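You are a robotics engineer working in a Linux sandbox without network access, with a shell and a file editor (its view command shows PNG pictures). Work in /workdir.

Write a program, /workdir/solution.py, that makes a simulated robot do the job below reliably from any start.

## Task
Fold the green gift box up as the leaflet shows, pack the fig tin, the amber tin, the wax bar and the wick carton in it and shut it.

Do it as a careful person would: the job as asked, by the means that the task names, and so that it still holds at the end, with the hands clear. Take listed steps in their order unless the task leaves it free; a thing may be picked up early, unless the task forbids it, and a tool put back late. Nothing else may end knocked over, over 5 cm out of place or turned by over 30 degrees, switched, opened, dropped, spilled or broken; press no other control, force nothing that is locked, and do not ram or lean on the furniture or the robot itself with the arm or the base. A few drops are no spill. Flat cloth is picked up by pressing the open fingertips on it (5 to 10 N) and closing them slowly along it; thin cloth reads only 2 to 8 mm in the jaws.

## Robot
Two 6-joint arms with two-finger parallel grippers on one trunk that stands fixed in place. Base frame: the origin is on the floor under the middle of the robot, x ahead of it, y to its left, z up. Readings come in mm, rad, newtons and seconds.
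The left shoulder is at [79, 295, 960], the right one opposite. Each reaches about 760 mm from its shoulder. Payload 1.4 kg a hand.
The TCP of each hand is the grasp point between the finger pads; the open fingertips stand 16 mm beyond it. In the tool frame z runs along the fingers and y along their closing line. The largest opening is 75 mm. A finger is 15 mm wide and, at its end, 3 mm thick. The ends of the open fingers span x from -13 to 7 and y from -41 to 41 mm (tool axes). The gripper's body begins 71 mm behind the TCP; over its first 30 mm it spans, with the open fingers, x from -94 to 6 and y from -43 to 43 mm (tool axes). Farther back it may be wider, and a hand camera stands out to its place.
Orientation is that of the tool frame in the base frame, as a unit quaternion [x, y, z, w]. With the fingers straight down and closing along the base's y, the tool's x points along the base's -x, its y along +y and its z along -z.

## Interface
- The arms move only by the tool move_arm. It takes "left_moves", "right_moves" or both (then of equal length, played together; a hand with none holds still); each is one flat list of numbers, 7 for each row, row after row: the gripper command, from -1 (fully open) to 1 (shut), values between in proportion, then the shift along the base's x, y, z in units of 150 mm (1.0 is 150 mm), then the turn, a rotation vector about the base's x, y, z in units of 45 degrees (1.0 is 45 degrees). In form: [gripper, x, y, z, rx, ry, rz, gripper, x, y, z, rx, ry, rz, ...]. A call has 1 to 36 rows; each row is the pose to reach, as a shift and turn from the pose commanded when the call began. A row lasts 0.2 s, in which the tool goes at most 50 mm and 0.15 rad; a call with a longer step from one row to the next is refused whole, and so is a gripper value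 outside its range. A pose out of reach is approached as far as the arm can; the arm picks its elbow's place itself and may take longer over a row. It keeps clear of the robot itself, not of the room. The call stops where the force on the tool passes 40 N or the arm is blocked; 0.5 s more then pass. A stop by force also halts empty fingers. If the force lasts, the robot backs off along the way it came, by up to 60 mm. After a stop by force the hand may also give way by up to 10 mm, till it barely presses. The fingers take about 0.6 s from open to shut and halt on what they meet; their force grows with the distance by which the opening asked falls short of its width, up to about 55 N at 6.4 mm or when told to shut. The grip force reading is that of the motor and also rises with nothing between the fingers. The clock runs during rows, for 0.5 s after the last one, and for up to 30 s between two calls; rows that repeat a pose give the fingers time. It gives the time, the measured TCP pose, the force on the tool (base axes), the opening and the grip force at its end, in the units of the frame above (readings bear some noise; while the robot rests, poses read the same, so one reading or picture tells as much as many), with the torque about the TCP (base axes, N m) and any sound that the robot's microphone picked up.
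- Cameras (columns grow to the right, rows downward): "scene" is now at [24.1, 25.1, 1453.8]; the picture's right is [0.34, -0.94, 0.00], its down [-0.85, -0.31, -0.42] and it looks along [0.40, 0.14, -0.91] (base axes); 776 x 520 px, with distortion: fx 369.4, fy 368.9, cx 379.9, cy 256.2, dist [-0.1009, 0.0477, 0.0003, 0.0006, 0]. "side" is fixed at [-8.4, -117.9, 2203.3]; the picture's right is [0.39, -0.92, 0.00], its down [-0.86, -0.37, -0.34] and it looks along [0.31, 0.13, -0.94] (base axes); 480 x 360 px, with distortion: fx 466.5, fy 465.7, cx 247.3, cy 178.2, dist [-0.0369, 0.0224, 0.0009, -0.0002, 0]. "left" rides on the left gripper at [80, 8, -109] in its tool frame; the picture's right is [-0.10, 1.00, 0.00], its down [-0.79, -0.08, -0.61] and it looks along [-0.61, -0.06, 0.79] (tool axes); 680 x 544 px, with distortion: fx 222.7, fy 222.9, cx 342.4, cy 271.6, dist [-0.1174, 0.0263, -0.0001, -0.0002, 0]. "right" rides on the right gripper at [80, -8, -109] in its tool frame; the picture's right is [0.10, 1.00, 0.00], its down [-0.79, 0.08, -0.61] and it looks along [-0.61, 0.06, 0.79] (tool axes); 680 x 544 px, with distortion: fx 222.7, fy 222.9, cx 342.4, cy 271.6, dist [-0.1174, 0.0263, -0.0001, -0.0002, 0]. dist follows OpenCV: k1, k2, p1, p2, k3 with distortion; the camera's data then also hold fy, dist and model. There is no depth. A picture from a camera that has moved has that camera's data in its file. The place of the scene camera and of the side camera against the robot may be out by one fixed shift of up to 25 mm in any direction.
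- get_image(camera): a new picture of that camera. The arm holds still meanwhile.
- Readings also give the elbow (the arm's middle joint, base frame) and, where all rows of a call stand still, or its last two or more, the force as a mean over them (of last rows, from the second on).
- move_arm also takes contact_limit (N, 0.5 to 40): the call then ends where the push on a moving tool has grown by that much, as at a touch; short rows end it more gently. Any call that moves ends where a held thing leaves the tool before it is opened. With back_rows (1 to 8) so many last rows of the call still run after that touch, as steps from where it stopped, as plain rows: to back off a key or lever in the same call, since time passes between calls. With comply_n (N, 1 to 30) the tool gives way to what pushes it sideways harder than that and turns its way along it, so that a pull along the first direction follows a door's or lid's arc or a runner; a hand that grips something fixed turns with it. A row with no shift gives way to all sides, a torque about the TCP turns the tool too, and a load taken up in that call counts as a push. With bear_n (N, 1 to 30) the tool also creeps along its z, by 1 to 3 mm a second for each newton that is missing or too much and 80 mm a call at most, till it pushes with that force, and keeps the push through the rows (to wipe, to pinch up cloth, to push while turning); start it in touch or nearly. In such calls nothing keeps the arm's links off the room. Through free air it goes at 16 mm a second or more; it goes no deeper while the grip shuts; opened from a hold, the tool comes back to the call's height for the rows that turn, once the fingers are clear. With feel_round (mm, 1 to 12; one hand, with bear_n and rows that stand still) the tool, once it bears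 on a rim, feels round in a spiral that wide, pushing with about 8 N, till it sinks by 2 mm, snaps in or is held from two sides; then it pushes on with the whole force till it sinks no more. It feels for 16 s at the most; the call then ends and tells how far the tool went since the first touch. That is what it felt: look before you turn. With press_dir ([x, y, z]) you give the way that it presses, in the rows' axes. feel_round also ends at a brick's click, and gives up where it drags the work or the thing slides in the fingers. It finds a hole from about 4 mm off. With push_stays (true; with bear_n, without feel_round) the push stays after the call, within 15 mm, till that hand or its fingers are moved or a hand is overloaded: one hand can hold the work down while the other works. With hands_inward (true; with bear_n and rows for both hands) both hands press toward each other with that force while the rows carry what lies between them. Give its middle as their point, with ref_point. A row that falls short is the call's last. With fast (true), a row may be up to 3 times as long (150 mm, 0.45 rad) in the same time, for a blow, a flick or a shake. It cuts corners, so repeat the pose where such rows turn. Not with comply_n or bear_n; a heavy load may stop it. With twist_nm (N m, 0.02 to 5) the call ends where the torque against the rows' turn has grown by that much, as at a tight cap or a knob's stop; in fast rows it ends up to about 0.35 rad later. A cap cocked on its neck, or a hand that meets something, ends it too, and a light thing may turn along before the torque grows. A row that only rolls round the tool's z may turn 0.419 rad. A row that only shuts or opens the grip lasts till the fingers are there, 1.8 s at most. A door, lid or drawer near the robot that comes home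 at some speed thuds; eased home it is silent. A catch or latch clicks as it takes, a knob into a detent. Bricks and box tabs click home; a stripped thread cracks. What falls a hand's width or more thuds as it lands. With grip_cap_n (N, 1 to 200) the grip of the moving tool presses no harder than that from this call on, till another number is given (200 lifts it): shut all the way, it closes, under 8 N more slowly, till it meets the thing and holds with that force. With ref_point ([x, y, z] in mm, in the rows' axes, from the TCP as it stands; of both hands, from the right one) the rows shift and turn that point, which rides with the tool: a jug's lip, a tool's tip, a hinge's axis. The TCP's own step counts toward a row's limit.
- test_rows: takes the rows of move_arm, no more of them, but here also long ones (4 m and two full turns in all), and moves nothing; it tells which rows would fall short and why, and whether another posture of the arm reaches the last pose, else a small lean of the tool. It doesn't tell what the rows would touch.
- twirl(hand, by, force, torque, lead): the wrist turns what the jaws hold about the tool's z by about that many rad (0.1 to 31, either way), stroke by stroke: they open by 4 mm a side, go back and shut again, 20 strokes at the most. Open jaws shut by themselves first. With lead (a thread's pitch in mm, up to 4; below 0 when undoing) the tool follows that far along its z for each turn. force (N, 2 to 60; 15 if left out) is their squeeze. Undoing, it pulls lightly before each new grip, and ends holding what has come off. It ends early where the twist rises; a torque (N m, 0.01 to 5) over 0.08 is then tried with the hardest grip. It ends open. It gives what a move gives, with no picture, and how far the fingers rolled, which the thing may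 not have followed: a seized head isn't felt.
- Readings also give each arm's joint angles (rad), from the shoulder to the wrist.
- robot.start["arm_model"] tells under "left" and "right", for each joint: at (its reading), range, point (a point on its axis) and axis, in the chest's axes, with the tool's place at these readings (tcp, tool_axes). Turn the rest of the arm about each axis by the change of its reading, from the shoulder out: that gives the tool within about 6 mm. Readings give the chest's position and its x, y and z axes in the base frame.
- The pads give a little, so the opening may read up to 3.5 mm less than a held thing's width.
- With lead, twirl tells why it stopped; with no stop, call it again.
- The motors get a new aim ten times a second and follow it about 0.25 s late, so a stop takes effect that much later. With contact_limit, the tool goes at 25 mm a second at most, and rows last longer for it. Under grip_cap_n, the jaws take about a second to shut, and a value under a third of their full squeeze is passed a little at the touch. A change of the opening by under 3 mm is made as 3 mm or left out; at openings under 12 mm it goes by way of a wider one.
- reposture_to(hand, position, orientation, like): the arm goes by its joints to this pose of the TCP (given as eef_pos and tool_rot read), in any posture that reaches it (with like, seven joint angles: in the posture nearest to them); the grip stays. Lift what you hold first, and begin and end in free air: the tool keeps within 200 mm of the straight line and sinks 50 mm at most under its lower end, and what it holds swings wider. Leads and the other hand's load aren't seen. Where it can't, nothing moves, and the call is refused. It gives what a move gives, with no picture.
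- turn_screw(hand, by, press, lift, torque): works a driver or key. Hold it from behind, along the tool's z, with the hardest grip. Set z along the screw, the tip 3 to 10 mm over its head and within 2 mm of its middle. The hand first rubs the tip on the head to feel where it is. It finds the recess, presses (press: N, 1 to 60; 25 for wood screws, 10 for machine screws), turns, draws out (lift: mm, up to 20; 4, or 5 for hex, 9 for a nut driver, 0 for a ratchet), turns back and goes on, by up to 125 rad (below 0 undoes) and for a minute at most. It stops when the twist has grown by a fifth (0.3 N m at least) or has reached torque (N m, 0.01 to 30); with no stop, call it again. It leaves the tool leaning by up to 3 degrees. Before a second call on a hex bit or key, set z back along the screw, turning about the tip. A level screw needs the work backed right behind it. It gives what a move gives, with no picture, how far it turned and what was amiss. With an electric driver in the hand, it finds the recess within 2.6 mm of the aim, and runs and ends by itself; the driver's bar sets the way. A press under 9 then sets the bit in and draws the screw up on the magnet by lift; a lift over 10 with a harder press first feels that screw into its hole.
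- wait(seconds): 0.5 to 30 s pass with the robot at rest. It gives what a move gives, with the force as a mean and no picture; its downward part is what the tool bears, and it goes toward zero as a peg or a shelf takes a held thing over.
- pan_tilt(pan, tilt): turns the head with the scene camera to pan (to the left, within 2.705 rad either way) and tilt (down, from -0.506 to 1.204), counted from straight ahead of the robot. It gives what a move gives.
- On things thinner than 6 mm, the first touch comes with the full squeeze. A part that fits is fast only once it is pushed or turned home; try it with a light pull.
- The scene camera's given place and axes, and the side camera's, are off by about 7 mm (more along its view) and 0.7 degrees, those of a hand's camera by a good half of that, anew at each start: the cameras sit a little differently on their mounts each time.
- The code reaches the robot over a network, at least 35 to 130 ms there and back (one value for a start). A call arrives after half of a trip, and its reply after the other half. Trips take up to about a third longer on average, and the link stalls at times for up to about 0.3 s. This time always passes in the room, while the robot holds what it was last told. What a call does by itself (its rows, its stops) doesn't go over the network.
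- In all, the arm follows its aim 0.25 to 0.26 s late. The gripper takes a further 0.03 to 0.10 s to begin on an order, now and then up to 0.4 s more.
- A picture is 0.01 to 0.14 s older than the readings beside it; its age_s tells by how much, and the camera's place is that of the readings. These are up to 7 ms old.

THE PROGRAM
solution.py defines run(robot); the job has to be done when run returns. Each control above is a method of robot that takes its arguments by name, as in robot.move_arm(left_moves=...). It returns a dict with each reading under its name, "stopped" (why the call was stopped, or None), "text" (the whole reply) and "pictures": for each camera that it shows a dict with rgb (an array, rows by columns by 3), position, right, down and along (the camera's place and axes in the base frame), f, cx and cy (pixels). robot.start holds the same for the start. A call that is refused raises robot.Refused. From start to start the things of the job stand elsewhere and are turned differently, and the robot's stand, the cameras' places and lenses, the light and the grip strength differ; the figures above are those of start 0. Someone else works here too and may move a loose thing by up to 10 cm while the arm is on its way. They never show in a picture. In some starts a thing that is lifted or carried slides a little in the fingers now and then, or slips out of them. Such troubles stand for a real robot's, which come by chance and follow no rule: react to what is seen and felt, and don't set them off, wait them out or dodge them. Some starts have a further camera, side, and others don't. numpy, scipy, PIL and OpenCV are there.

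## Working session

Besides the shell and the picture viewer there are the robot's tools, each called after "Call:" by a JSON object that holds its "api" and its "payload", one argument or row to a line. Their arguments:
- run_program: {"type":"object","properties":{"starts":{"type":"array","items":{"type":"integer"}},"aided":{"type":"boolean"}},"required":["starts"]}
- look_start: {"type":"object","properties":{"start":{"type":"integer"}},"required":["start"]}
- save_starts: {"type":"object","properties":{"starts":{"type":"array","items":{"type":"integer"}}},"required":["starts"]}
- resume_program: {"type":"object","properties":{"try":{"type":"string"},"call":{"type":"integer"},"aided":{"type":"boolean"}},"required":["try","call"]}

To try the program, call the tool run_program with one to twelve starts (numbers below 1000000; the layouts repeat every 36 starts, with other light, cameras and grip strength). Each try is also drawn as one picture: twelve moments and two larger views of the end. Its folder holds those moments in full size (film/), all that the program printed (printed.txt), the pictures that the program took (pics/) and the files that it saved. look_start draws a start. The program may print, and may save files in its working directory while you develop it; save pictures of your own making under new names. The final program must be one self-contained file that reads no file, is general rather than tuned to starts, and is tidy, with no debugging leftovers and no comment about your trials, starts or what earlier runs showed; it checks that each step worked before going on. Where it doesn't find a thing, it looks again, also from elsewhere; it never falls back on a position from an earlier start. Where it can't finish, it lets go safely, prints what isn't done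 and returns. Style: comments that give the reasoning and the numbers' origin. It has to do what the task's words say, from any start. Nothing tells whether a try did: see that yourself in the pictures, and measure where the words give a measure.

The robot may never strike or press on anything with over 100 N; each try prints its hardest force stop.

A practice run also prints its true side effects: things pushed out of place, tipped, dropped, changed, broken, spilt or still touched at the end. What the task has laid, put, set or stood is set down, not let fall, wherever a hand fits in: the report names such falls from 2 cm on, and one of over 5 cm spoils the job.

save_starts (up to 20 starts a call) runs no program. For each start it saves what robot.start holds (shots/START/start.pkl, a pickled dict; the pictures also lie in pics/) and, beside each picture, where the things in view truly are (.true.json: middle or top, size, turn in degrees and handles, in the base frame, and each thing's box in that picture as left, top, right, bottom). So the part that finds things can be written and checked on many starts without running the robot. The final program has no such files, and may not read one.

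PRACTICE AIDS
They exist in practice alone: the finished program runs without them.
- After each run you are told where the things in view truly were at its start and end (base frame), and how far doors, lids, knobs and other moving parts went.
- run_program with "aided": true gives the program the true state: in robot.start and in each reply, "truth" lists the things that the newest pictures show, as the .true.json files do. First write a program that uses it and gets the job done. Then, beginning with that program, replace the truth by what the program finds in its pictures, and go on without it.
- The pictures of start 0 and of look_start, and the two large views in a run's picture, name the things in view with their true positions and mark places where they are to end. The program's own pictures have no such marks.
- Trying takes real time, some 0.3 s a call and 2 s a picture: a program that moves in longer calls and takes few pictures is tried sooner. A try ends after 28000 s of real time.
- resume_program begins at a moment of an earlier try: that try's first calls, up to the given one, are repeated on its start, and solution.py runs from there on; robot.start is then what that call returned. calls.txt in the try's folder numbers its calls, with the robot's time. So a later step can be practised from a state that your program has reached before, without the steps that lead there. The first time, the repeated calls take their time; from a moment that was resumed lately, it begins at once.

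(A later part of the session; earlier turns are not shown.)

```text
truly, at the end (base frame, mm): green gift box middle [305.0, 73.0, 741.0], turned -173.0 degrees; fig tin middle [260.0, 93.0, 752.0], turned 168.0 degrees; green gift box inside top [305.0, 72.0, 742.0], turned -173.0 degrees; amber tin middle [266.0, 35.0, 752.0], turned -16.0 degrees; wax bar middle [352.0, 78.0, 751.0], turned -83.0 degrees; wick carton middle [277.0, 327.0, 755.0], turned -140.0 degrees; green gift box lid flap middle [332.0, -156.0, 820.0], turned to 54.6 degrees (shut 90.0, open 0.0); green gift box wall top middle [297.0, 136.0, 790.0], turned to 94.3 degrees (shut 90.0, open 0.0); green gift box left front ear middle [354.0, 142.0, 766.0], turned to 89.6 degrees (shut 90.0, open 0.0); green gift box front wall middle [297.0, 139.0, 766.0], turned to 89.4 degrees (shut 90.0, open 0.0); green gift box inner wall middle [298.0, 132.0, 765.0], turned to 84.9 degrees (shut 90.0, open 0.0); green gift box lid middle [324.0, -94.0, 779.0], turned to 1.1 degrees (shut 90.0, open 0.0); green gift box left side middle [390.0, 83.0, 766.0], turned to 89.5 degrees (shut 90.0, open 0.0); green gift box left lid wing middle [404.0, -81.0, 797.0], turned to 96.0 degrees (shut 90.0, open 0.0); green gift box right lid wing middle [244.0, -100.0, 797.0], turned to 93.9 degrees (shut 90.0, open 0.0); green gift box right front ear middle [240.0, 129.0, 766.0], turned to 89.6 degrees (shut 90.0, open 0.0)
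truly, parts that move: green gift box right front ear turns from 90 (shut) to 0 (open) degrees: -0 at the start, -76.2 to 172 on the way, 89.6 at the end; green gift box right side turns from 90 (shut) to 0 (open) degrees: -0 at the start, -0 to 161.2 on the way, 89.6 at the end; green gift box left front ear turns from 90 (shut) to 0 (open) degrees: -0 at the start, -71.3 to 170.8 on the way, 89.6 at the end; green gift box left side turns from 90 (shut) to 0 (open) degrees: -0 at the start, -0 to 160.1 on the way, 89.5 at the end; green gift box front wall turns from 90 (shut) to 0 (open) degrees: -0 at the start, -0 to 90.5 on the way, 89.4 at the end; green gift box wall top turns from 90 (shut) to 0 (open) degrees: -0 at the start, -0 to 129.6 on the way, 94.3 at the end; green gift box inner wall turns from 90 (shut) to 0 (open) degrees: -0 at the start, -0 to 95.1 on the way, 84.9 at the end; green gift box right back ear turns from 90 (shut) to 0 (open) degrees: 0 at the start, -76.2 to 170.8 on the way, 91 at the end
fold and lock the front wall: stopped in row 4 (right hand): the force on the tool passed its limit at 40 N (the readings are from after the stop); the commanded pose is now the measured one
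pack the wick carton: the wick carton is not where it was
pack the wick carton: the wick carton is not where it was
pack the wick carton: the wick carton is not where it was
pack the wick carton: the wick carton is not where it was
pack the wick carton: the wick carton is not where it was
pack the wick carton: the wick carton is not where it was
pack the wick carton: the wick carton is not where it was

start 48: the program ran to its end; ended at 756 s after 388 calls; force stops 0; side effects: none; picture: runs/122_start48/film.png
truly, at the start (base frame, mm): green gift box middle [306.0, 8.0, 741.0], turned -80.0 degrees; fig tin middle [417.0, -335.0, 749.0], turned 17.0 degrees; green gift box inside top [307.0, 8.0, 742.0], turned -80.0 degrees; amber tin middle [316.0, -292.0, 749.0], turned 132.0 degrees; wax bar middle [323.0, 257.0, 749.0], turned 58.0 degrees; wick carton middle [495.0, 284.0, 749.0], turned 50.0 degrees; green gift box right side middle [325.0, -101.0, 741.0], turned to -0.0 degrees (shut 90.0, open 0.0); green gift box right front ear middle [235.0, -117.0, 741.0], turned to -0.0 degrees (shut 90.0, open 0.0); green gift box right back ear middle [413.0, -85.0, 741.0], turned to 0.0 degrees (shut 90.0, open 0.0); green gift box front wall middle [217.0, -8.0, 741.0], turned to -0.0 degrees (shut 90.0, open 0.0); green gift box back wall middle [394.0, 24.0, 741.0], turned to -0.0 degrees (shut 90.0, open 0.0); green gift box wall top middle [190.0, -13.0, 741.0], turned to -0.0 degrees (shut 90.0, open 0.0); green gift box inner wall middle [164.0, -18.0, 741.0], turned to -0.0 degrees (shut 90.0, open 0.0); green gift box left side middle [286.0, 117.0, 741.0], turned to 0.0 degrees (shut 90.0, open 0.0); green gift box right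 lid wing middle [499.0, -59.0, 741.0], turned to 0.0 degrees (shut 90.0, open 0.0); green gift box left back ear middle [374.0, 132.0, 741.0], turned to 0.0 degrees (shut 90.0, open 0.0)
truly, at the end (base frame, mm): green gift box middle [373.0, 21.0, 741.0], turned -176.0 degrees; fig tin middle [329.0, 44.0, 752.0], turned 32.0 degrees; green gift box inside top [373.0, 20.0, 742.0], turned -176.0 degrees; amber tin middle [333.0, -13.0, 752.0], turned 164.0 degrees; wax bar middle [420.0, 23.0, 751.0], turned -86.0 degrees; wick carton middle [377.0, 21.0, 751.0], turned -86.0 degrees; green gift box wall top middle [369.0, 84.0, 790.0], turned to 89.0 degrees (shut 90.0, open 0.0); green gift box front wall middle [369.0, 87.0, 766.0], turned to 89.4 degrees (shut 90.0, open 0.0); green gift box inner wall middle [369.0, 81.0, 766.0], turned to 90.2 degrees (shut 90.0, open 0.0); green gift box lid flap middle [370.0, 77.0, 765.0], turned to 85.4 degrees (shut 90.0, open 0.0); green gift box left front ear middle [426.0, 88.0, 766.0], turned to 89.6 degrees (shut 90.0, open 0.0); green gift box right front ear middle [312.0, 80.0, 765.0], turned to 89.6 degrees (shut 90.0, open 0.0); green gift box back wall middle [377.0, -45.0, 766.0], turned to 87.6 degrees (shut 90.0, open 0.0); green gift box right back ear middle [318.0, -46.0, 765.0], turned to 89.6 degrees (shut 90.0, open 0.0); green gift box left back ear middle [437.0, -38.0, 765.0], turned to 89.4 degrees (shut 90.0, open 0.0); green gift box lid middle [374.0, 15.0, 788.0], turned to 94.3 degrees (shut 90.0, open 0.0)
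truly, parts that move: green gift box right side turns from 90 (shut) to 0 (open) degrees: -0 at the start, -0 to 160 on the way, 90.4 at the end; green gift box right front ear turns from 90 (shut) to 0 (open) degrees: -0 at the start, -72.4 to 172 on the way, 89.6 at the end; green gift box right back ear turns from 90 (shut) to 0 (open) degrees: 0 at the start, -72.3 to 172 on the way, 89.6 at the end; green gift box front wall turns from 90 (shut) to 0 (open) degrees: -0 at the start, -0 to 90.6 on the way, 89.4 at the end; green gift box back wall turns from 90 (shut) to 0 (open) degrees: -0 at the start, -0.2 to 90.6 on the way, 87.6 at the end; green gift box wall top turns from 90 (shut) to 0 (open) degrees: -0 at the start, -0 to 99.6 on the way, 89 at the end; green gift box inner wall turns from 90 (shut) to 0 (open) degrees: -0 at the start, -0 to 100.5 on the way, 90.2 at the end; green gift box left side turns from 90 (shut) to 0 (open) degrees: 0 at the start, 0 to 160.6 on the way, 89.8 at the end
pack the wick carton: the wick carton is not between the fingers

start 49: the program ran to its end; ended at 837 s after 430 calls; force stops 0; side effects: none; picture: runs/122_start49/film.png
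truly, at the start (base frame, mm): green gift box middle [398.0, -27.0, 741.0], turned -88.0 degrees; fig tin middle [269.0, -210.0, 749.0], turned -6.0 degrees; green gift box inside top [400.0, -27.0, 742.0], turned -88.0 degrees; amber tin middle [400.0, -235.0, 749.0], turned 120.0 degrees; wax bar middle [327.0, 194.0, 749.0], turned -88.0 degrees; wick carton middle [246.0, 240.0, 749.0], turned -96.0 degrees; green gift box right front ear middle [311.0, -141.0, 741.0], turned to -0.0 degrees (shut 90.0, open 0.0); green gift box left front ear middle [302.0, 80.0, 741.0], turned to -0.0 degrees (shut 90.0, open 0.0); green gift box front wall middle [308.0, -31.0, 741.0], turned to -0.0 degrees (shut 90.0, open 0.0); green gift box right side middle [403.0, -138.0, 741.0], turned to -0.0 degrees (shut 90.0, open 0.0); green gift box wall top middle [281.0, -32.0, 741.0], turned to -0.0 degrees (shut 90.0, open 0.0); green gift box left side middle [394.0, 83.0, 741.0], turned to -0.0 degrees (shut 90.0, open 0.0); green gift box inner wall middle [254.0, -33.0, 741.0], turned to -0.0 degrees (shut 90.0, open 0.0); green gift box right back ear middle [492.0, -134.0, 741.0], turned to 0.0 degrees (shut 90.0, open 0.0); green gift box left back ear middle [483.0, 87.0, 741.0], turned to 0.0 degrees (shut 90.0, open 0.0); green gift box back wall middle [488.0, -24.0, 741.0], turned to -0.0 degrees (shut 90.0, open 0.0)
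truly, at the end (base frame, mm): green gift box middle [375.0, 20.0, 741.0], turned -179.0 degrees; fig tin middle [332.0, 42.0, 752.0], turned -7.0 degrees; green gift box inside top [375.0, 18.0, 742.0], turned -179.0 degrees; amber tin middle [333.0, -12.0, 752.0], turned 102.0 degrees; wax bar middle [425.0, 19.0, 751.0], turned -89.0 degrees; wick carton middle [381.0, 17.0, 751.0], turned 91.0 degrees; green gift box wall top middle [374.0, 83.0, 790.0], turned to 88.5 degrees (shut 90.0, open 0.0); green gift box front wall middle [374.0, 85.0, 766.0], turned to 89.4 degrees (shut 90.0, open 0.0); green gift box inner wall middle [374.0, 79.0, 766.0], turned to 90.6 degrees (shut 90.0, open 0.0); green gift box lid flap middle [374.0, 75.0, 768.0], turned to 86.5 degrees (shut 90.0, open 0.0); green gift box left front ear middle [431.0, 83.0, 766.0], turned to 89.6 degrees (shut 90.0, open 0.0); green gift box right front ear middle [317.0, 82.0, 765.0], turned to 89.6 degrees (shut 90.0, open 0.0); green gift box back wall middle [375.0, -47.0, 766.0], turned to 87.6 degrees (shut 90.0, open 0.0); green gift box right back ear middle [316.0, -44.0, 765.0], turned to 90.7 degrees (shut 90.0, open 0.0); green gift box left back ear middle [435.0, -42.0, 765.0], turned to 90.3 degrees (shut 90.0, open 0.0); green gift box lid middle [375.0, 13.0, 789.0], turned to 93.3 degrees (shut 90.0, open 0.0)
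truly, parts that move: green gift box right front ear turns from 90 (shut) to 0 (open) degrees: -0 at the start, -59.2 to 172 on the way, 89.6 at the end; green gift box left front ear turns from 90 (shut) to 0 (open) degrees: -0 at the start, -72.4 to 172 on the way, 89.6 at the end; green gift box front wall turns from 90 (shut) to 0 (open) degrees: -0 at the start, -0 to 90.6 on the way, 89.4 at the end; green gift box right side turns from 90 (shut) to 0 (open) degrees: -0 at the start, -0 to 156.7 on the way, 90.9 at the end; green gift box wall top turns from 90 (shut) to 0 (open) degrees: -0 at the start, -0 to 100.7 on the way, 88.5 at the end; green gift box left side turns from 90 (shut) to 0 (open) degrees: -0 at the start, -0 to 160.4 on the way, 89.6 at the end; green gift box inner wall turns from 90 (shut) to 0 (open) degrees: -0 at the start, -0 to 107 on the way, 90.6 at the end; green gift box right back ear turns from 90 (shut) to 0 (open) degrees: 0 at the start, -59.1 to 171.4 on the way, 90.7 at the end
put the wax bar aside: the wax bar is not where it was
put the wax bar aside: stopped in row 7 (left hand): the held thing left the tool; the commanded pose is now the measured one

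start 50: the program ran to its end; ended at 354 s after 157 calls; force stops 0; side effects: none; picture: runs/122_start50/film.png
truly, at the start (base frame, mm): green gift box middle [351.0, -99.0, 741.0], turned -70.0 degrees; fig tin middle [404.0, -367.0, 749.0], turned -159.0 degrees; green gift box inside top [352.0, -99.0, 742.0], turned -70.0 degrees; amber tin middle [526.0, -246.0, 749.0], turned 140.0 degrees; wax bar middle [364.0, 99.0, 749.0], turned -137.0 degrees; wick carton middle [289.0, 230.0, 749.0], turned 80.0 degrees; green gift box left side middle [312.0, 5.0, 741.0], turned to -0.0 degrees (shut 90.0, open 0.0); green gift box right side middle [389.0, -203.0, 741.0], turned to -0.0 degrees (shut 90.0, open 0.0); green gift box right front ear middle [303.0, -234.0, 741.0], turned to -0.0 degrees (shut 90.0, open 0.0); green gift box left back ear middle [396.0, 35.0, 741.0], turned to 0.0 degrees (shut 90.0, open 0.0); green gift box left front ear middle [226.0, -27.0, 741.0], turned to -0.0 degrees (shut 90.0, open 0.0); green gift box right back ear middle [473.0, -171.0, 741.0], turned to 0.0 degrees (shut 90.0, open 0.0); green gift box left lid wing middle [483.0, 57.0, 741.0], turned to 0.0 degrees (shut 90.0, open 0.0); green gift box front wall middle [266.0, -130.0, 741.0], turned to -0.0 degrees (shut 90.0, open 0.0); green gift box back wall middle [435.0, -68.0, 741.0], turned to -0.0 degrees (shut 90.0, open 0.0); green gift box wall top middle [241.0, -140.0, 741.0], turned to -0.0 degrees (shut 90.0, open 0.0)
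truly, at the end (base frame, mm): green gift box middle [383.0, -73.0, 741.0], turned -83.0 degrees; fig tin middle [404.0, -367.0, 749.0], turned -159.0 degrees; green gift box inside top [385.0, -73.0, 743.0], turned -83.0 degrees; amber tin middle [526.0, -246.0, 749.0], turned 140.0 degrees; wax bar middle [509.0, 166.0, 749.0], turned 106.0 degrees; wick carton middle [289.0, 230.0, 749.0], turned 80.0 degrees; green gift box right front ear middle [304.0, -178.0, 765.0], turned to -13.6 degrees (shut 90.0, open 0.0); green gift box right side middle [394.0, -161.0, 766.0], turned to 84.8 degrees (shut 90.0, open 0.0); green gift box right back ear middle [482.0, -157.0, 765.0], turned to -13.6 degrees (shut 90.0, open 0.0); green gift box front wall middle [294.0, -84.0, 741.0], turned to 0.0 degrees (shut 90.0, open 0.0); green gift box wall top middle [267.0, -87.0, 741.0], turned to 0.1 degrees (shut 90.0, open 0.0); green gift box inner wall middle [241.0, -90.0, 741.0], turned to 0.0 degrees (shut 90.0, open 0.0); green gift box left front ear middle [315.0, -17.0, 772.0], turned to 92.4 degrees (shut 90.0, open 0.0); green gift box back wall middle [473.0, -63.0, 741.0], turned to -0.0 degrees (shut 90.0, open 0.0); green gift box left side middle [373.0, 19.0, 765.0], turned to 75.2 degrees (shut 90.0, open 0.0); green gift box left back ear middle [432.0, 0.0, 771.0], turned to 102.4 degrees (shut 90.0, open 0.0)
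truly, parts that move: green gift box left side turns from 90 (shut) to 0 (open) degrees: -0 at the start, -0 to 160.6 on the way, 75.2 at the end; green gift box right side turns from 90 (shut) to 0 (open) degrees: -0 at the start, -0 to 149.7 on the way, 84.8 at the end; green gift box right front ear turns from 90 (shut) to 0 (open) degrees: -0 at the start, -33.4 to 0.1 on the way, -13.6 at the end; green gift box left back ear turns from 90 (shut) to 0 (open) degrees: 0 at the start, -74.3 to 172 on the way, 102.4 at the end; green gift box left front ear turns from 90 (shut) to 0 (open) degrees: -0 at the start, -74.4 to 172 on the way, 92.4 at the end; green gift box right back ear turns from 90 (shut) to 0 (open) degrees: 0 at the start, -33.4 to 0.2 on the way, -13.6 at the end; green gift box left lid wing turns from 90 (shut) to 0 (open) degrees: 0 at the start, 0 to 0 on the way, 0 at the end; green gift box front wall turns from 90 (shut) to 0 (open) degrees: -0 at the start, -0 to 0.2 on the way, 0 at the end

start 52: the program ran to its end; ended at 817 s after 433 calls; force stops 0; side effects: none; picture: runs/122_start52/film.png
truly, at the start (base frame, mm): green gift box middle [298.0, 3.0, 741.0], turned -74.0 degrees; fig tin middle [248.0, -263.0, 749.0], turned -138.0 degrees; green gift box inside top [299.0, 4.0, 742.0], turned -74.0 degrees; amber tin middle [372.0, -179.0, 749.0], turned 29.0 degrees; wax bar middle [213.0, 371.0, 749.0], turned -175.0 degrees; wick carton middle [202.0, 237.0, 749.0], turned 28.0 degrees; green gift box left back ear middle [353.0, 134.0, 741.0], turned to 0.0 degrees (shut 90.0, open 0.0); green gift box left lid wing middle [441.0, 150.0, 741.0], turned to 0.0 degrees (shut 90.0, open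 0.0); green gift box left side middle [267.0, 110.0, 741.0], turned to 0.0 degrees (shut 90.0, open 0.0); green gift box right front ear middle [240.0, -128.0, 741.0], turned to -0.0 degrees (shut 90.0, open 0.0); green gift box right side middle [328.0, -103.0, 741.0], turned to -0.0 degrees (shut 90.0, open 0.0); green gift box front wall middle [211.0, -22.0, 741.0], turned to -0.0 degrees (shut 90.0, open 0.0); green gift box wall top middle [185.0, -29.0, 741.0], turned to -0.0 degrees (shut 90.0, open 0.0); green gift box inner wall middle [159.0, -37.0, 741.0], turned to -0.0 degrees (shut 90.0, open 0.0); green gift box back wall middle [384.0, 28.0, 741.0], turned to -0.0 degrees (shut 90.0, open 0.0); green gift box right back ear middle [414.0, -78.0, 741.0], turned to 0.0 degrees (shut 90.0, open 0.0)
truly, at the end (base frame, mm): green gift box middle [334.0, 47.0, 741.0], turned -178.0 degrees; fig tin middle [291.0, 68.0, 752.0], turned -128.0 degrees; green gift box inside top [334.0, 45.0, 742.0], turned -178.0 degrees; amber tin middle [294.0, 13.0, 752.0], turned -25.0 degrees; wax bar middle [381.0, 49.0, 751.0], turned 91.0 degrees; wick carton middle [339.0, 45.0, 751.0], turned -88.0 degrees; green gift box wall top middle [333.0, 110.0, 790.0], turned to 89.2 degrees (shut 90.0, open 0.0); green gift box front wall middle [333.0, 113.0, 766.0], turned to 89.4 degrees (shut 90.0, open 0.0); green gift box left front ear middle [390.0, 111.0, 765.0], turned to 89.6 degrees (shut 90.0, open 0.0); green gift box inner wall middle [333.0, 107.0, 766.0], turned to 89.9 degrees (shut 90.0, open 0.0); green gift box lid flap middle [333.0, 103.0, 765.0], turned to 85.2 degrees (shut 90.0, open 0.0); green gift box lid middle [335.0, 41.0, 787.0], turned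 to 94.5 degrees (shut 90.0, open 0.0); green gift box left side middle [421.0, 49.0, 766.0], turned to 89.9 degrees (shut 90.0, open 0.0); green gift box left lid wing middle [415.0, 45.0, 769.0], turned to 96.5 degrees (shut 90.0, open 0.0); green gift box back wall middle [336.0, -20.0, 766.0], turned to 87.6 degrees (shut 90.0, open 0.0); green gift box left back ear middle [396.0, -14.0, 765.0], turned to 89.4 degrees (shut 90.0, open 0.0)
truly, parts that move: green gift box left back ear turns from 90 (shut) to 0 (open) degrees: 0 at the start, -74.6 to 170.7 on the way, 89.4 at the end; green gift box left lid wing turns from 90 (shut) to 0 (open) degrees: 0 at the start, 0 to 172 on the way, 96.5 at the end; green gift box left side turns from 90 (shut) to 0 (open) degrees: 0 at the start, 0 to 160.7 on the way, 89.9 at the end; green gift box right front ear turns from 90 (shut) to 0 (open) degrees: -0 at the start, -57.5 to 172 on the way, 89.6 at the end; green gift box right side turns from 90 (shut) to 0 (open) degrees: -0 at the start, -0 to 156.2 on the way, 90.8 at the end; green gift box front wall turns from 90 (shut) to 0 (open) degrees: -0 at the start, -0 to 90.6 on the way, 89.4 at the end; green gift box wall top turns from 90 (shut) to 0 (open) degrees: -0 at the start, -0 to 99.8 on the way, 89.2 at the end; green gift box inner wall turns from 90 (shut) to 0 (open) degrees: -0 at the start, -0 to 98.6 on the way, 89.9 at the end
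pack the wick carton: the wick carton is not where it was

start 53: the program ran to its end; ended at 743 s after 392 calls; force stops 0; side effects: none; picture: runs/122_start53/film.png
truly, at the start (base frame, mm): green gift box middle [415.0, 55.0, 741.0], turned -112.0 degrees; fig tin middle [305.0, -122.0, 749.0], turned -154.0 degrees; green gift box inside top [416.0, 55.0, 742.0], turned -112.0 degrees; amber tin middle [384.0, -151.0, 749.0], turned 15.0 degrees; wax bar middle [336.0, 365.0, 749.0], turned 157.0 degrees; wick carton middle [479.0, 294.0, 749.0], turned -37.0 degrees; green gift box right front ear middle [288.0, -12.0, 741.0], turned to -0.0 degrees (shut 90.0, open 0.0); green gift box right side middle [373.0, -47.0, 741.0], turned to -0.0 degrees (shut 90.0, open 0.0); green gift box left front ear middle [372.0, 192.0, 741.0], turned to -0.0 degrees (shut 90.0, open 0.0); green gift box front wall middle [332.0, 90.0, 741.0], turned to -0.0 degrees (shut 90.0, open 0.0); green gift box wall top middle [307.0, 100.0, 741.0], turned to -0.0 degrees (shut 90.0, open 0.0); green gift box inner wall middle [282.0, 110.0, 741.0], turned to -0.0 degrees (shut 90.0, open 0.0); green gift box right back ear middle [456.0, -81.0, 741.0], turned to 0.0 degrees (shut 90.0, open 0.0); green gift box left side middle [457.0, 158.0, 741.0], turned to -0.0 degrees (shut 90.0, open 0.0); green gift box back wall middle [498.0, 21.0, 741.0], turned to -0.0 degrees (shut 90.0, open 0.0); green gift box left back ear middle [540.0, 123.0, 741.0], turned to 0.0 degrees (shut 90.0, open 0.0)
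truly, at the end (base frame, mm): green gift box middle [321.0, 42.0, 741.0], turned -170.0 degrees; fig tin middle [276.0, 65.0, 752.0], turned 146.0 degrees; green gift box inside top [322.0, 41.0, 742.0], turned -170.0 degrees; amber tin middle [287.0, 6.0, 752.0], turned -2.0 degrees; wax bar middle [369.0, 51.0, 751.0], turned 101.0 degrees; wick carton middle [327.0, 47.0, 751.0], turned -80.0 degrees; green gift box wall top middle [311.0, 104.0, 790.0], turned to 85.4 degrees (shut 90.0, open 0.0); green gift box left front ear middle [367.0, 114.0, 766.0], turned to 89.6 degrees (shut 90.0, open 0.0); green gift box front wall middle [310.0, 107.0, 766.0], turned to 89.4 degrees (shut 90.0, open 0.0); green gift box inner wall middle [311.0, 101.0, 766.0], turned to 93.7 degrees (shut 90.0, open 0.0); green gift box lid flap middle [312.0, 97.0, 767.0], turned to 86.1 degrees (shut 90.0, open 0.0); green gift box right front ear middle [255.0, 94.0, 765.0], turned to 89.6 degrees (shut 90.0, open 0.0); green gift box left side middle [407.0, 57.0, 766.0], turned to 89.5 degrees (shut 90.0, open 0.0); green gift box left lid wing middle [401.0, 52.0, 770.0], turned to 95.5 degrees (shut 90.0, open 0.0); green gift box lid middle [323.0, 36.0, 788.0], turned to 93.7 degrees (shut 90.0, open 0.0); green gift box back wall middle [333.0, -24.0, 766.0], turned to 87.6 degrees (shut 90.0, open 0.0)
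truly, parts that move: green gift box right front ear turns from 90 (shut) to 0 (open) degrees: -0 at the start, -55.9 to 172 on the way, 89.6 at the end; green gift box right side turns from 90 (shut) to 0 (open) degrees: -0 at the start, -0 to 155.8 on the way, 90.3 at the end; green gift box left front ear turns from 90 (shut) to 0 (open) degrees: -0 at the start, -33.5 to 169.5 on the way, 89.6 at the end; green gift box front wall turns from 90 (shut) to 0 (open) degrees: -0 at the start, -0 to 90.6 on the way, 89.4 at the end; green gift box wall top turns from 90 (shut) to 0 (open) degrees: -0 at the start, -0 to 92.2 on the way, 85.4 at the end; green gift box inner wall turns from 90 (shut) to 0 (open) degrees: -0 at the start, -0 to 109.8 on the way, 93.7 at the end; green gift box right back ear turns from 90 (shut) to 0 (open) degrees: 0 at the start, -55.9 to 172 on the way, 90.1 at the end; green gift box left side turns from 90 (shut) to 0 (open) degrees: -0 at the start, -0 to 149.8 on the way, 89.5 at the end

start 54: the program ran to its end; ended at 773 s after 411 calls; force stops 0; side effects: none; picture: runs/122_start54/film.png
truly, at the start (base frame, mm): green gift box middle [386.0, 77.0, 741.0], turned -92.0 degrees; fig tin middle [326.0, -159.0, 749.0], turned 58.0 degrees; green gift box inside top [387.0, 77.0, 742.0], turned -92.0 degrees; amber tin middle [435.0, -139.0, 749.0], turned 95.0 degrees; wax bar middle [374.0, 298.0, 749.0], turned -134.0 degrees; wick carton middle [276.0, 238.0, 749.0], turned -136.0 degrees; green gift box right front ear middle [289.0, -30.0, 741.0], turned to -0.0 degrees (shut 90.0, open 0.0); green gift box left side middle [390.0, 187.0, 741.0], turned to 0.0 degrees (shut 90.0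, open 0.0); green gift box left front ear middle [298.0, 191.0, 741.0], turned to -0.0 degrees (shut 90.0, open 0.0); green gift box right side middle [381.0, -34.0, 741.0], turned to 0.0 degrees (shut 90.0, open 0.0); green gift box front wall middle [296.0, 80.0, 741.0], turned to -0.0 degrees (shut 90.0, open 0.0); green gift box left back ear middle [479.0, 183.0, 741.0], turned to 0.0 degrees (shut 90.0, open 0.0); green gift box wall top middle [269.0, 81.0, 741.0], turned to -0.0 degrees (shut 90.0, open 0.0); green gift box inner wall middle [242.0, 82.0, 741.0], turned to -0.0 degrees (shut 90.0, open 0.0); green gift box back wall middle [475.0, 73.0, 741.0], turned to -0.0 degrees (shut 90.0, open 0.0); green gift box right back ear middle [470.0, -37.0, 741.0], turned to 0.0 degrees (shut 90.0, open 0.0)
truly, at the end (base frame, mm): green gift box middle [359.0, 48.0, 741.0], turned -177.0 degrees; fig tin middle [315.0, 73.0, 752.0], turned 32.0 degrees; green gift box inside top [359.0, 47.0, 742.0], turned -177.0 degrees; amber tin middle [318.0, 15.0, 752.0], turned 100.0 degrees; wax bar middle [408.0, 51.0, 751.0], turned 93.0 degrees; wick carton middle [366.0, 48.0, 751.0], turned 93.0 degrees; green gift box wall top middle [356.0, 111.0, 790.0], turned to 88.0 degrees (shut 90.0, open 0.0); green gift box front wall middle [356.0, 114.0, 766.0], turned to 89.4 degrees (shut 90.0, open 0.0); green gift box inner wall middle [356.0, 108.0, 766.0], turned to 91.2 degrees (shut 90.0, open 0.0); green gift box lid flap middle [356.0, 104.0, 768.0], turned to 86.6 degrees (shut 90.0, open 0.0); green gift box left front ear middle [413.0, 114.0, 766.0], turned to 89.6 degrees (shut 90.0, open 0.0); green gift box right front ear middle [299.0, 108.0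, 766.0], turned to 89.6 degrees (shut 90.0, open 0.0); green gift box lid middle [360.0, 42.0, 789.0], turned to 93.2 degrees (shut 90.0, open 0.0); green gift box back wall middle [363.0, -18.0, 766.0], turned to 87.6 degrees (shut 90.0, open 0.0); green gift box left lid wing middle [440.0, 49.0, 771.0], turned to 95.5 degrees (shut 90.0, open 0.0); green gift box left side middle [446.0, 53.0, 766.0], turned to 89.5 degrees (shut 90.0, open 0.0)
truly, parts that move: green gift box right front ear turns from 90 (shut) to 0 (open) degrees: -0 at the start, -33.1 to 169.3 on the way, 89.6 at the end; green gift box left side turns from 90 (shut) to 0 (open) degrees: 0 at the start, 0 to 157.6 on the way, 89.5 at the end; green gift box left front ear turns from 90 (shut) to 0 (open) degrees: -0 at the start, -61.9 to 172 on the way, 89.6 at the end; green gift box right side turns from 90 (shut) to 0 (open) degrees: 0 at the start, 0 to 149.5 on the way, 89.6 at the end; green gift box front wall turns from 90 (shut) to 0 (open) degrees: -0 at the start, -0 to 90.6 on the way, 89.4 at the end; green gift box left back ear turns from 90 (shut) to 0 (open) degrees: 0 at the start, -61.9 to 172 on the way, 90.1 at the end; green gift box wall top turns from 90 (shut) to 0 (open) degrees: -0 at the start, -0 to 100.4 on the way, 88 at the end; green gift box inner wall turns from 90 (shut) to 0 (open) degrees: -0 at the start, -0 to 108.1 on the way, 91.2 at the end
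put the amber tin aside: stopped in row 9 (right hand): the held thing left the tool; the commanded pose is now the measured one

start 55: the program ran to its end; ended at 792 s after 411 calls; force stops 0; side effects: none; picture: runs/122_start55/film.png
truly, at the start (base frame, mm): green gift box middle [364.0, 39.0, 741.0], turned -107.0 degrees; fig tin middle [302.0, -190.0, 749.0], turned 120.0 degrees; green gift box inside top [365.0, 38.0, 742.0], turned -107.0 degrees; amber tin middle [475.0, -192.0, 749.0], turned -87.0 degrees; wax bar middle [311.0, 248.0, 749.0], turned -49.0 degrees; wick carton middle [507.0, 199.0, 749.0], turned -57.0 degrees; green gift box right side middle [332.0, -67.0, 741.0], turned to 0.0 degrees (shut 90.0, open 0.0); green gift box right back ear middle [417.0, -93.0, 741.0], turned to 0.0 degrees (shut 90.0, open 0.0); green gift box right front ear middle [244.0, -41.0, 741.0], turned to -0.0 degrees (shut 90.0, open 0.0); green gift box left front ear middle [307.0, 171.0, 741.0], turned to -0.0 degrees (shut 90.0, open 0.0); green gift box left side middle [396.0, 145.0, 741.0], turned to 0.0 degrees (shut 90.0, open 0.0); green gift box front wall middle [277.0, 65.0, 741.0], turned to -0.0 degrees (shut 90.0, open 0.0); green gift box wall top middle [251.0, 72.0, 741.0], turned to -0.0 degrees (shut 90.0, open 0.0); green gift box inner wall middle [226.0, 80.0, 741.0], turned to -0.0 degrees (shut 90.0, open 0.0); green gift box back wall middle [450.0, 13.0, 741.0], turned to -0.0 degrees (shut 90.0, open 0.0); green gift box right lid wing middle [506.0, -109.0, 741.0], turned to 0.0 degrees (shut 90.0, open 0.0)
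truly, at the end (base frame, mm): green gift box middle [372.0, 16.0, 741.0], turned 179.0 degrees; fig tin middle [331.0, 41.0, 752.0], turned 53.0 degrees; green gift box inside top [372.0, 14.0, 742.0], turned 179.0 degrees; amber tin middle [329.0, -15.0, 752.0], turned -72.0 degrees; wax bar middle [420.0, 14.0, 751.0], turned -92.0 degrees; wick carton middle [376.0, 17.0, 751.0], turned 89.0 degrees; green gift box wall top middle [373.0, 79.0, 790.0], turned to 88.7 degrees (shut 90.0, open 0.0); green gift box front wall middle [373.0, 82.0, 766.0], turned to 89.4 degrees (shut 90.0, open 0.0); green gift box inner wall middle [373.0, 75.0, 766.0], turned to 90.4 degrees (shut 90.0, open 0.0); green gift box lid flap middle [373.0, 71.0, 765.0], turned to 85.0 degrees (shut 90.0, open 0.0); green gift box right front ear middle [316.0, 80.0, 765.0], turned to 89.6 degrees (shut 90.0, open 0.0); green gift box left front ear middle [430.0, 77.0, 766.0], turned to 89.6 degrees (shut 90.0, open 0.0); green gift box back wall middle [370.0, -51.0, 766.0], turned to 87.6 degrees (shut 90.0, open 0.0); green gift box right back ear middle [311.0, -46.0, 765.0], turned to 90.0 degrees (shut 90.0, open 0.0); green gift box lid middle [371.0, 10.0, 787.0], turned to 94.7 degrees (shut 90.0, open 0.0); green gift box left back ear middle [430.0, -49.0, 765.0], turned to 89.5 degrees (shut 90.0, open 0.0)
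truly, parts that move: green gift box right side turns from 90 (shut) to 0 (open) degrees: 0 at the start, 0 to 160.7 on the way, 90.4 at the end; green gift box right back ear turns from 90 (shut) to 0 (open) degrees: 0 at the start, -74.5 to 172 on the way, 90 at the end; green gift box right front ear turns from 90 (shut) to 0 (open) degrees: -0 at the start, -74.5 to 171.9 on the way, 89.6 at the end; green gift box left front ear turns from 90 (shut) to 0 (open) degrees: -0 at the start, -32.2 to 167.8 on the way, 89.6 at the end; green gift box left side turns from 90 (shut) to 0 (open) degrees: 0 at the start, 0 to 149.4 on the way, 89.2 at the end; green gift box front wall turns from 90 (shut) to 0 (open) degrees: -0 at the start, -0 to 90.7 on the way, 89.4 at the end; green gift box wall top turns from 90 (shut) to 0 (open) degrees: -0 at the start, -0 to 101.2 on the way, 88.7 at the end; green gift box inner wall turns from 90 (shut) to 0 (open) degrees: -0 at the start, -0 to 103 on the way, 90.4 at the end

start 56: the program ran to its end; ended at 773 s after 414 calls; force stops 0; side effects: none; picture: runs/122_start56/film.png
truly, at the start (base frame, mm): green gift box middle [323.0, 45.0, 741.0], turned -106.0 degrees; fig tin middle [428.0, -287.0, 749.0], turned 23.0 degrees; green gift box inside top [325.0, 45.0, 742.0], turned -106.0 degrees; amber tin middle [287.0, -215.0, 749.0], turned -62.0 degrees; wax bar middle [255.0, 285.0, 749.0], turned 102.0 degrees; wick carton middle [428.0, 251.0, 749.0], turned 115.0 degrees; green gift box left side middle [353.0, 152.0, 741.0], turned to -0.0 degrees (shut 90.0, open 0.0); green gift box left front ear middle [265.0, 176.0, 741.0], turned to -0.0 degrees (shut 90.0, open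 0.0); green gift box front wall middle [237.0, 69.0, 741.0], turned to -0.0 degrees (shut 90.0, open 0.0); green gift box wall top middle [211.0, 77.0, 741.0], turned to -0.0 degrees (shut 90.0, open 0.0); green gift box inner wall middle [185.0, 84.0, 741.0], turned to -0.0 degrees (shut 90.0, open 0.0); green gift box left back ear middle [439.0, 127.0, 741.0], turned to 0.0 degrees (shut 90.0, open 0.0); green gift box back wall middle [410.0, 21.0, 741.0], turned to -0.0 degrees (shut 90.0, open 0.0); green gift box right side middle [293.0, -62.0, 741.0], turned to 0.0 degrees (shut 90.0, open 0.0); green gift box right back ear middle [380.0, -85.0, 741.0], turned to 0.0 degrees (shut 90.0, open 0.0); green gift box right front ear middle [205.0, -36.0, 741.0], turned to -0.0 degrees (shut 90.0, open 0.0)
truly, at the end (base frame, mm): green gift box middle [374.0, 26.0, 741.0], turned -177.0 degrees; fig tin middle [330.0, 48.0, 752.0], turned 112.0 degrees; green gift box inside top [374.0, 25.0, 742.0], turned -177.0 degrees; amber tin middle [337.0, -8.0, 752.0], turned -136.0 degrees; wax bar middle [421.0, 42.0, 751.0], turned 93.0 degrees; wick carton middle [379.0, 25.0, 751.0], turned 93.0 degrees; green gift box wall top middle [371.0, 89.0, 790.0], turned to 87.0 degrees (shut 90.0, open 0.0); green gift box front wall middle [371.0, 92.0, 766.0], turned to 89.4 degrees (shut 90.0, open 0.0); green gift box inner wall middle [371.0, 86.0, 766.0], turned to 92.2 degrees (shut 90.0, open 0.0); green gift box lid flap middle [371.0, 82.0, 766.0], turned to 85.7 degrees (shut 90.0, open 0.0); green gift box right front ear middle [314.0, 86.0, 765.0], turned to 89.6 degrees (shut 90.0, open 0.0); green gift box left front ear middle [428.0, 92.0, 766.0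], turned to 89.6 degrees (shut 90.0, open 0.0); green gift box back wall middle [377.0, -40.0, 766.0], turned to 87.6 degrees (shut 90.0, open 0.0); green gift box right back ear middle [318.0, -39.0, 765.0], turned to 90.1 degrees (shut 90.0, open 0.0); green gift box left back ear middle [437.0, -33.0, 766.0], turned to 90.2 degrees (shut 90.0, open 0.0); green gift box lid middle [374.0, 20.0, 788.0], turned to 94.1 degrees (shut 90.0, open 0.0)
truly, parts that move: green gift box left side turns from 90 (shut) to 0 (open) degrees: -0 at the start, -0 to 160 on the way, 89.6 at the end; green gift box left front ear turns from 90 (shut) to 0 (open) degrees: -0 at the start, -71.4 to 172 on the way, 89.6 at the end; green gift box front wall turns from 90 (shut) to 0 (open) degrees: -0 at the start, -0 to 90.6 on the way, 89.4 at the end; green gift box wall top turns from 90 (shut) to 0 (open) degrees: -0 at the start, -0 to 100.4 on the way, 87 at the end; green gift box inner wall turns from 90 (shut) to 0 (open) degrees: -0 at the start, -0 to 109.2 on the way, 92.2 at the end; green gift box left back ear turns from 90 (shut) to 0 (open) degrees: 0 at the start, -71.4 to 172 on the way, 90.2 at the end; green gift box back wall turns from 90 (shut) to 0 (open) degrees: -0 at the start, -0.4 to 90.6 on the way, 87.6 at the end; green gift box right side turns from 90 (shut) to 0 (open) degrees: 0 at the start, 0 to 159.9 on the way, 90.6 at the end
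fold the left wing: the box is not as expected
pack the amber tin: stopped in row 6 (right hand): the held thing left the tool; the commanded pose is now the measured one

start 58: the program ran to its end; ended at 381 s after 160 calls; force stops 0; side effects: none; picture: runs/122_start58/film.png
truly, at the start (base frame, mm): green gift box middle [306.0, 27.0, 741.0], turned -98.0 degrees; fig tin middle [315.0, -177.0, 749.0], turned 168.0 degrees; green gift box inside top [308.0, 27.0, 742.0], turned -98.0 degrees; amber tin middle [424.0, -188.0, 749.0], turned 153.0 degrees; wax bar middle [254.0, 294.0, 749.0], turned 92.0 degrees; wick carton middle [406.0, 245.0, 749.0], turned -48.0 degrees; green gift box left side middle [322.0, 136.0, 741.0], turned to -0.0 degrees (shut 90.0, open 0.0); green gift box left front ear middle [231.0, 149.0, 741.0], turned to -0.0 degrees (shut 90.0, open 0.0); green gift box left back ear middle [410.0, 124.0, 741.0], turned to 0.0 degrees (shut 90.0, open 0.0); green gift box front wall middle [217.0, 40.0, 741.0], turned to -0.0 degrees (shut 90.0, open 0.0); green gift box wall top middle [190.0, 43.0, 741.0], turned to -0.0 degrees (shut 90.0, open 0.0); green gift box inner wall middle [164.0, 47.0, 741.0], turned to -0.0 degrees (shut 90.0, open 0.0); green gift box back wall middle [395.0, 14.0, 741.0], turned to -0.0 degrees (shut 90.0, open 0.0); kettle lid middle [555.0, -735.0, 1015.0], turned to -0.0 degrees (shut 0.0, open 82.0); kettle switch middle [457.0, -787.0, 838.0], turned to 0.0 degrees (shut 0.0, open 14.0); green gift box left lid wing middle [497.0, 101.0, 741.0], turned to 0.0 degrees (shut 90.0, open 0.0)
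truly, at the end (base frame, mm): green gift box middle [398.0, -39.0, 741.0], turned -93.0 degrees; fig tin middle [525.0, -335.0, 749.0], turned 63.0 degrees; green gift box inside top [400.0, -39.0, 743.0], turned -93.0 degrees; amber tin middle [308.0, -330.0, 749.0], turned 47.0 degrees; wax bar middle [254.0, 294.0, 749.0], turned 92.0 degrees; wick carton middle [406.0, 245.0, 749.0], turned -48.0 degrees; green gift box right side middle [393.0, -141.0, 759.0], turned to 47.7 degrees (shut 90.0, open 0.0); green gift box right front ear middle [302.0, -138.0, 758.0], turned to -4.5 degrees (shut 90.0, open 0.0); green gift box right back ear middle [482.0, -147.0, 758.0], turned to -3.9 degrees (shut 90.0, open 0.0); green gift box left side middle [403.0, 53.0, 765.0], turned to 75.9 degrees (shut 90.0, open 0.0); green gift box left front ear middle [340.0, 28.0, 772.0], turned to 92.3 degrees (shut 90.0, open 0.0); green gift box left back ear middle [463.0, 25.0, 771.0], turned to 91.2 degrees (shut 90.0, open 0.0); green gift box front wall middle [308.0, -34.0, 742.0], turned to 0.4 degrees (shut 90.0, open 0.0); green gift box wall top middle [281.0, -33.0, 742.0], turned to 0.0 degrees (shut 90.0, open 0.0); green gift box inner wall middle [254.0, -32.0, 742.0], turned to -0.0 degrees (shut 90.0, open 0.0); green gift box back wall middle [488.0, -43.0, 741.0], turned to 0.2 degrees (shut 90.0, open 0.0)
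truly, parts that move: green gift box left side turns from 90 (shut) to 0 (open) degrees: -0 at the start, -0 to 160.4 on the way, 75.9 at the end; green gift box left front ear turns from 90 (shut) to 0 (open) degrees: -0 at the start, -73.8 to 172 on the way, 92.3 at the end; green gift box left back ear turns from 90 (shut) to 0 (open) degrees: 0 at the start, -73.7 to 170.5 on the way, 91.2 at the end; green gift box front wall turns from 90 (shut) to 0 (open) degrees: -0 at the start, -0 to 0.5 on the way, 0.4 at the end; green gift box wall top turns from 90 (shut) to 0 (open) degrees: -0 at the start, -0.1 to -0 on the way, 0 at the end; green gift box inner wall turns from 90 (shut) to 0 (open) degrees: -0 at the start, -0.1 to -0 on the way, -0 at the end; green gift box back wall turns from 90 (shut) to 0 (open) degrees: -0 at the start, -0.1 to 0.2 on the way, 0.2 at the end; kettle lid turns from 0 (shut) to 82 (open) degrees: -0 at the start, -0 to -0 on the way, -0 at the end
```

```bash
cd /workdir && grep -H -E "^END" runs/122_*/log.txt | cut -c10-120; for s in 50 58; do echo == $s; grep PLAN runs/122_start$s/log.txt | cut -c1-140; awk '/TRY fold the left back ear 0/,/END/' runs/122_start$s/log.txt | sed 's/ w0.0 g[34].//' | cut -c1-130 | tail -32; done
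```

```text
start105/log.txt:END Unfinished could not pack the wick carton
start109/log.txt:END Unfinished could not put the amber tin aside
start48/log.txt:END OK
start49/log.txt:END OK
start50/log.txt:END Unfinished could not fold the left back ear
start52/log.txt:END OK
start53/log.txt:END OK
start54/log.txt:END OK
start55/log.txt:END OK
start56/log.txt:END OK
start58/log.txt:END Unfinished could not fold the right front ear
start73/log.txt:END OK
== 50
PLAN [200 -460] [556 88 -2] right [355 -105 19] [360 -40  -6] [400 -60   0] [390 -80   6] [390 -80   6] [390 -60   0] [380  20 -88] [380  20
  => fold the left back ear False | ls=74 rs=85 rfe=-14 lbe=98 lfe=92 rbe=-14
TRY fold the left back ear 2 call 132
 . 133  r [-80 -5 14] is [-79 -4 11] F [-0 1 1]  
 . 134  r [-80 -5 0] is [-81 -5 1] F [1 -2 17]  
 . 135  l [109 82 22] is [107 84 23] F [0 0 1]  
 . 136  l [23 72 22] is [20 81 16] F [4 -5 -1]  lbe=172
 . 137  l [88 52 22] is [90 51 25] F [-1 0 1]  lbe=100
 . 138  r [-45 -143 119] is [-46 -144 118] F [-1 1 0]  
 . 139  l [-1 304 119] is [-3 305 119] F [3 -0 -0]  
   look 140 s  317/335  box [390 -78] 6 off [7 -5 -1] -1.4 ls=77(75) lbe=50(100) OFF
  => fold the left back ear False | ls=75 rs=85 rfe=-14 lbe=100 lfe=92 rbe=-14
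TRY fold the left back ear 3 call 140
 . 141  r [-80 -5 14] is [-82 -5 15] F [0 1 1]  
 . 142  r [-80 -5 0] is [-83 -7 0] F [-0 -1 17]  
 . 143  l [108 75 22] is [106 75 22] F [-6 3 1]  
 . 144  l [23 72 22] is [19 81 16] F [4 -5 -1]  lbe=172
 . 145  l [88 52 22] is [89 52 24] F [-2 2 0]  lbe=102
 . 146  r [-46 -143 119] is [-48 -144 120] F [-5 0 0]  
 . 147  l [-2 304 119] is [-4 300 119] F [4 -1 -0]  
   look 148 s  317/334  box [390 -78] 6 off [7 -5 -1] -1.5 ls=77(75) lbe=40(102) OFF
  => fold the left back ear False | ls=75 rs=85 rfe=-14 lbe=102 lfe=92 rbe=-14
TRY fold the left back ear 4 call 148
 . 149  r [-80 -5 14] is [-80 -5 14] F [0 -1 1]  
 . 150  r [-80 -5 0] is [-81 -7 1] F [1 -2 18]  
 . 151  l [108 75 22] is [106 75 20] F [4 -3 1]  
 . 152  l [23 72 22] is [20 80 15] F [4 -4 -1]  lbe=172
 . 153  l [88 52 22] is [91 52 23] F [1 -1 1]  lbe=102
 . 154  r [-45 -143 119] is [-46 -143 114] F [-3 0 0]  
 . 155  l [-2 304 119] is [-1 302 119] F [3 -0 1]  
   look 156 s  313/333  box [389 -78] 5 off [6 -5 -1] -1.5 ls=78(75) lbe=50(102) OFF
  => fold the left back ear False | ls=75 rs=85 rfe=-14 lbe=102 lfe=92 rbe=-14
END Unfinished could not fold the left back ear
== 58
PLAN [196 -388] [564 172 0] left [305 32 -6] [400 -40   0] [400 -40   0] [400 -40   0] [400 -40   0] [400 -40   0] [380  20 -88] [380  20 -8
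  => fold the right front ear False | ls=76 lfe=92 lbe=91 rs=48 rfe=-4 rbe=-4
TRY fold the right front ear 2 call 135
 . 136  l [96 10 15] is [96 5 18] F [0 1 2]  
 . 137  l [96 10 1] is [93 7 1] F [0 1 15]  
 . 138  r [-106 -104 22] is [-105 -105 22] F [-1 -1 2]  rs=43
 . 139  r [-23 -72 22] is [-25 -83 21] F [0 1 0]  rs=47
 . 140  r [-88 -52 22] is [-89 -52 21] F [1 2 -3]  
 . 141  r [-39 -195 119] is [-40 -195 115] F [-3 1 1]  
 . 142  l [-46 254 119] is [-48 257 117] F [4 -0 -1]  
   look 143 s  258/325  box [401 -31] -1 off [3 8 -2] 2.1 rs=90(48) rfe=3(-4) OFF
  => fold the right front ear False | ls=76 lfe=92 lbe=91 rs=48 rfe=-4 rbe=-4
TRY fold the right front ear 3 call 143
 . 144  l [96 10 15] is [95 5 20] F [-0 0 1]  
 . 145  l [96 10 1] is [93 7 1] F [-2 1 15]  
 . 146  r [-106 -105 22] is [-107 -103 22] F [1 -0 2]  rs=44
 . 147  r [-23 -72 22] is [-25 -84 19] F [1 1 -0]  rs=47
 . 148  r [-88 -52 22] is [-87 -55 21] F [2 2 -1]  
 . 149  r [-39 -195 119] is [-40 -197 117] F [-4 1 0]  
 . 150  l [-46 254 119] is [-49 255 117] F [4 -0 0]  
   look 151 s  255/323  box [400 -31] -1 off [2 8 -2] 2.1 rs=88(48) rfe=5(-4) OFF
  => fold the right front ear False | ls=76 lfe=92 lbe=91 rs=48 rfe=-4 rbe=-4
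TRY fold the right front ear 4 call 151
 . 152  l [96 10 15] is [94 7 12] F [-8 5 1]  
 . 153  l [96 10 1] is [94 8 0] F [-4 3 15]  
 . 154  r [-106 -103 22] is [-106 -105 22] F [-2 -2 3]  rs=44
 . 155  r [-23 -72 22] is [-25 -83 20] F [1 2 0]  rs=47
 . 156  r [-88 -52 22] is [-87 -54 22] F [4 2 -2]  
 . 157  r [-39 -195 119] is [-40 -194 118] F [-4 1 -0]  
 . 158  l [-46 254 119] is [-47 256 119] F [4 0 -3]  
   look 159 s  254/323  box [401 -31] -1 off [3 8 -2] 2.1 rs=90(48) rfe=2(-4) OFF
  => fold the right front ear False | ls=76 lfe=92 lbe=91 rs=48 rfe=-4 rbe=-4
END Unfinished could not fold the right front ear
```

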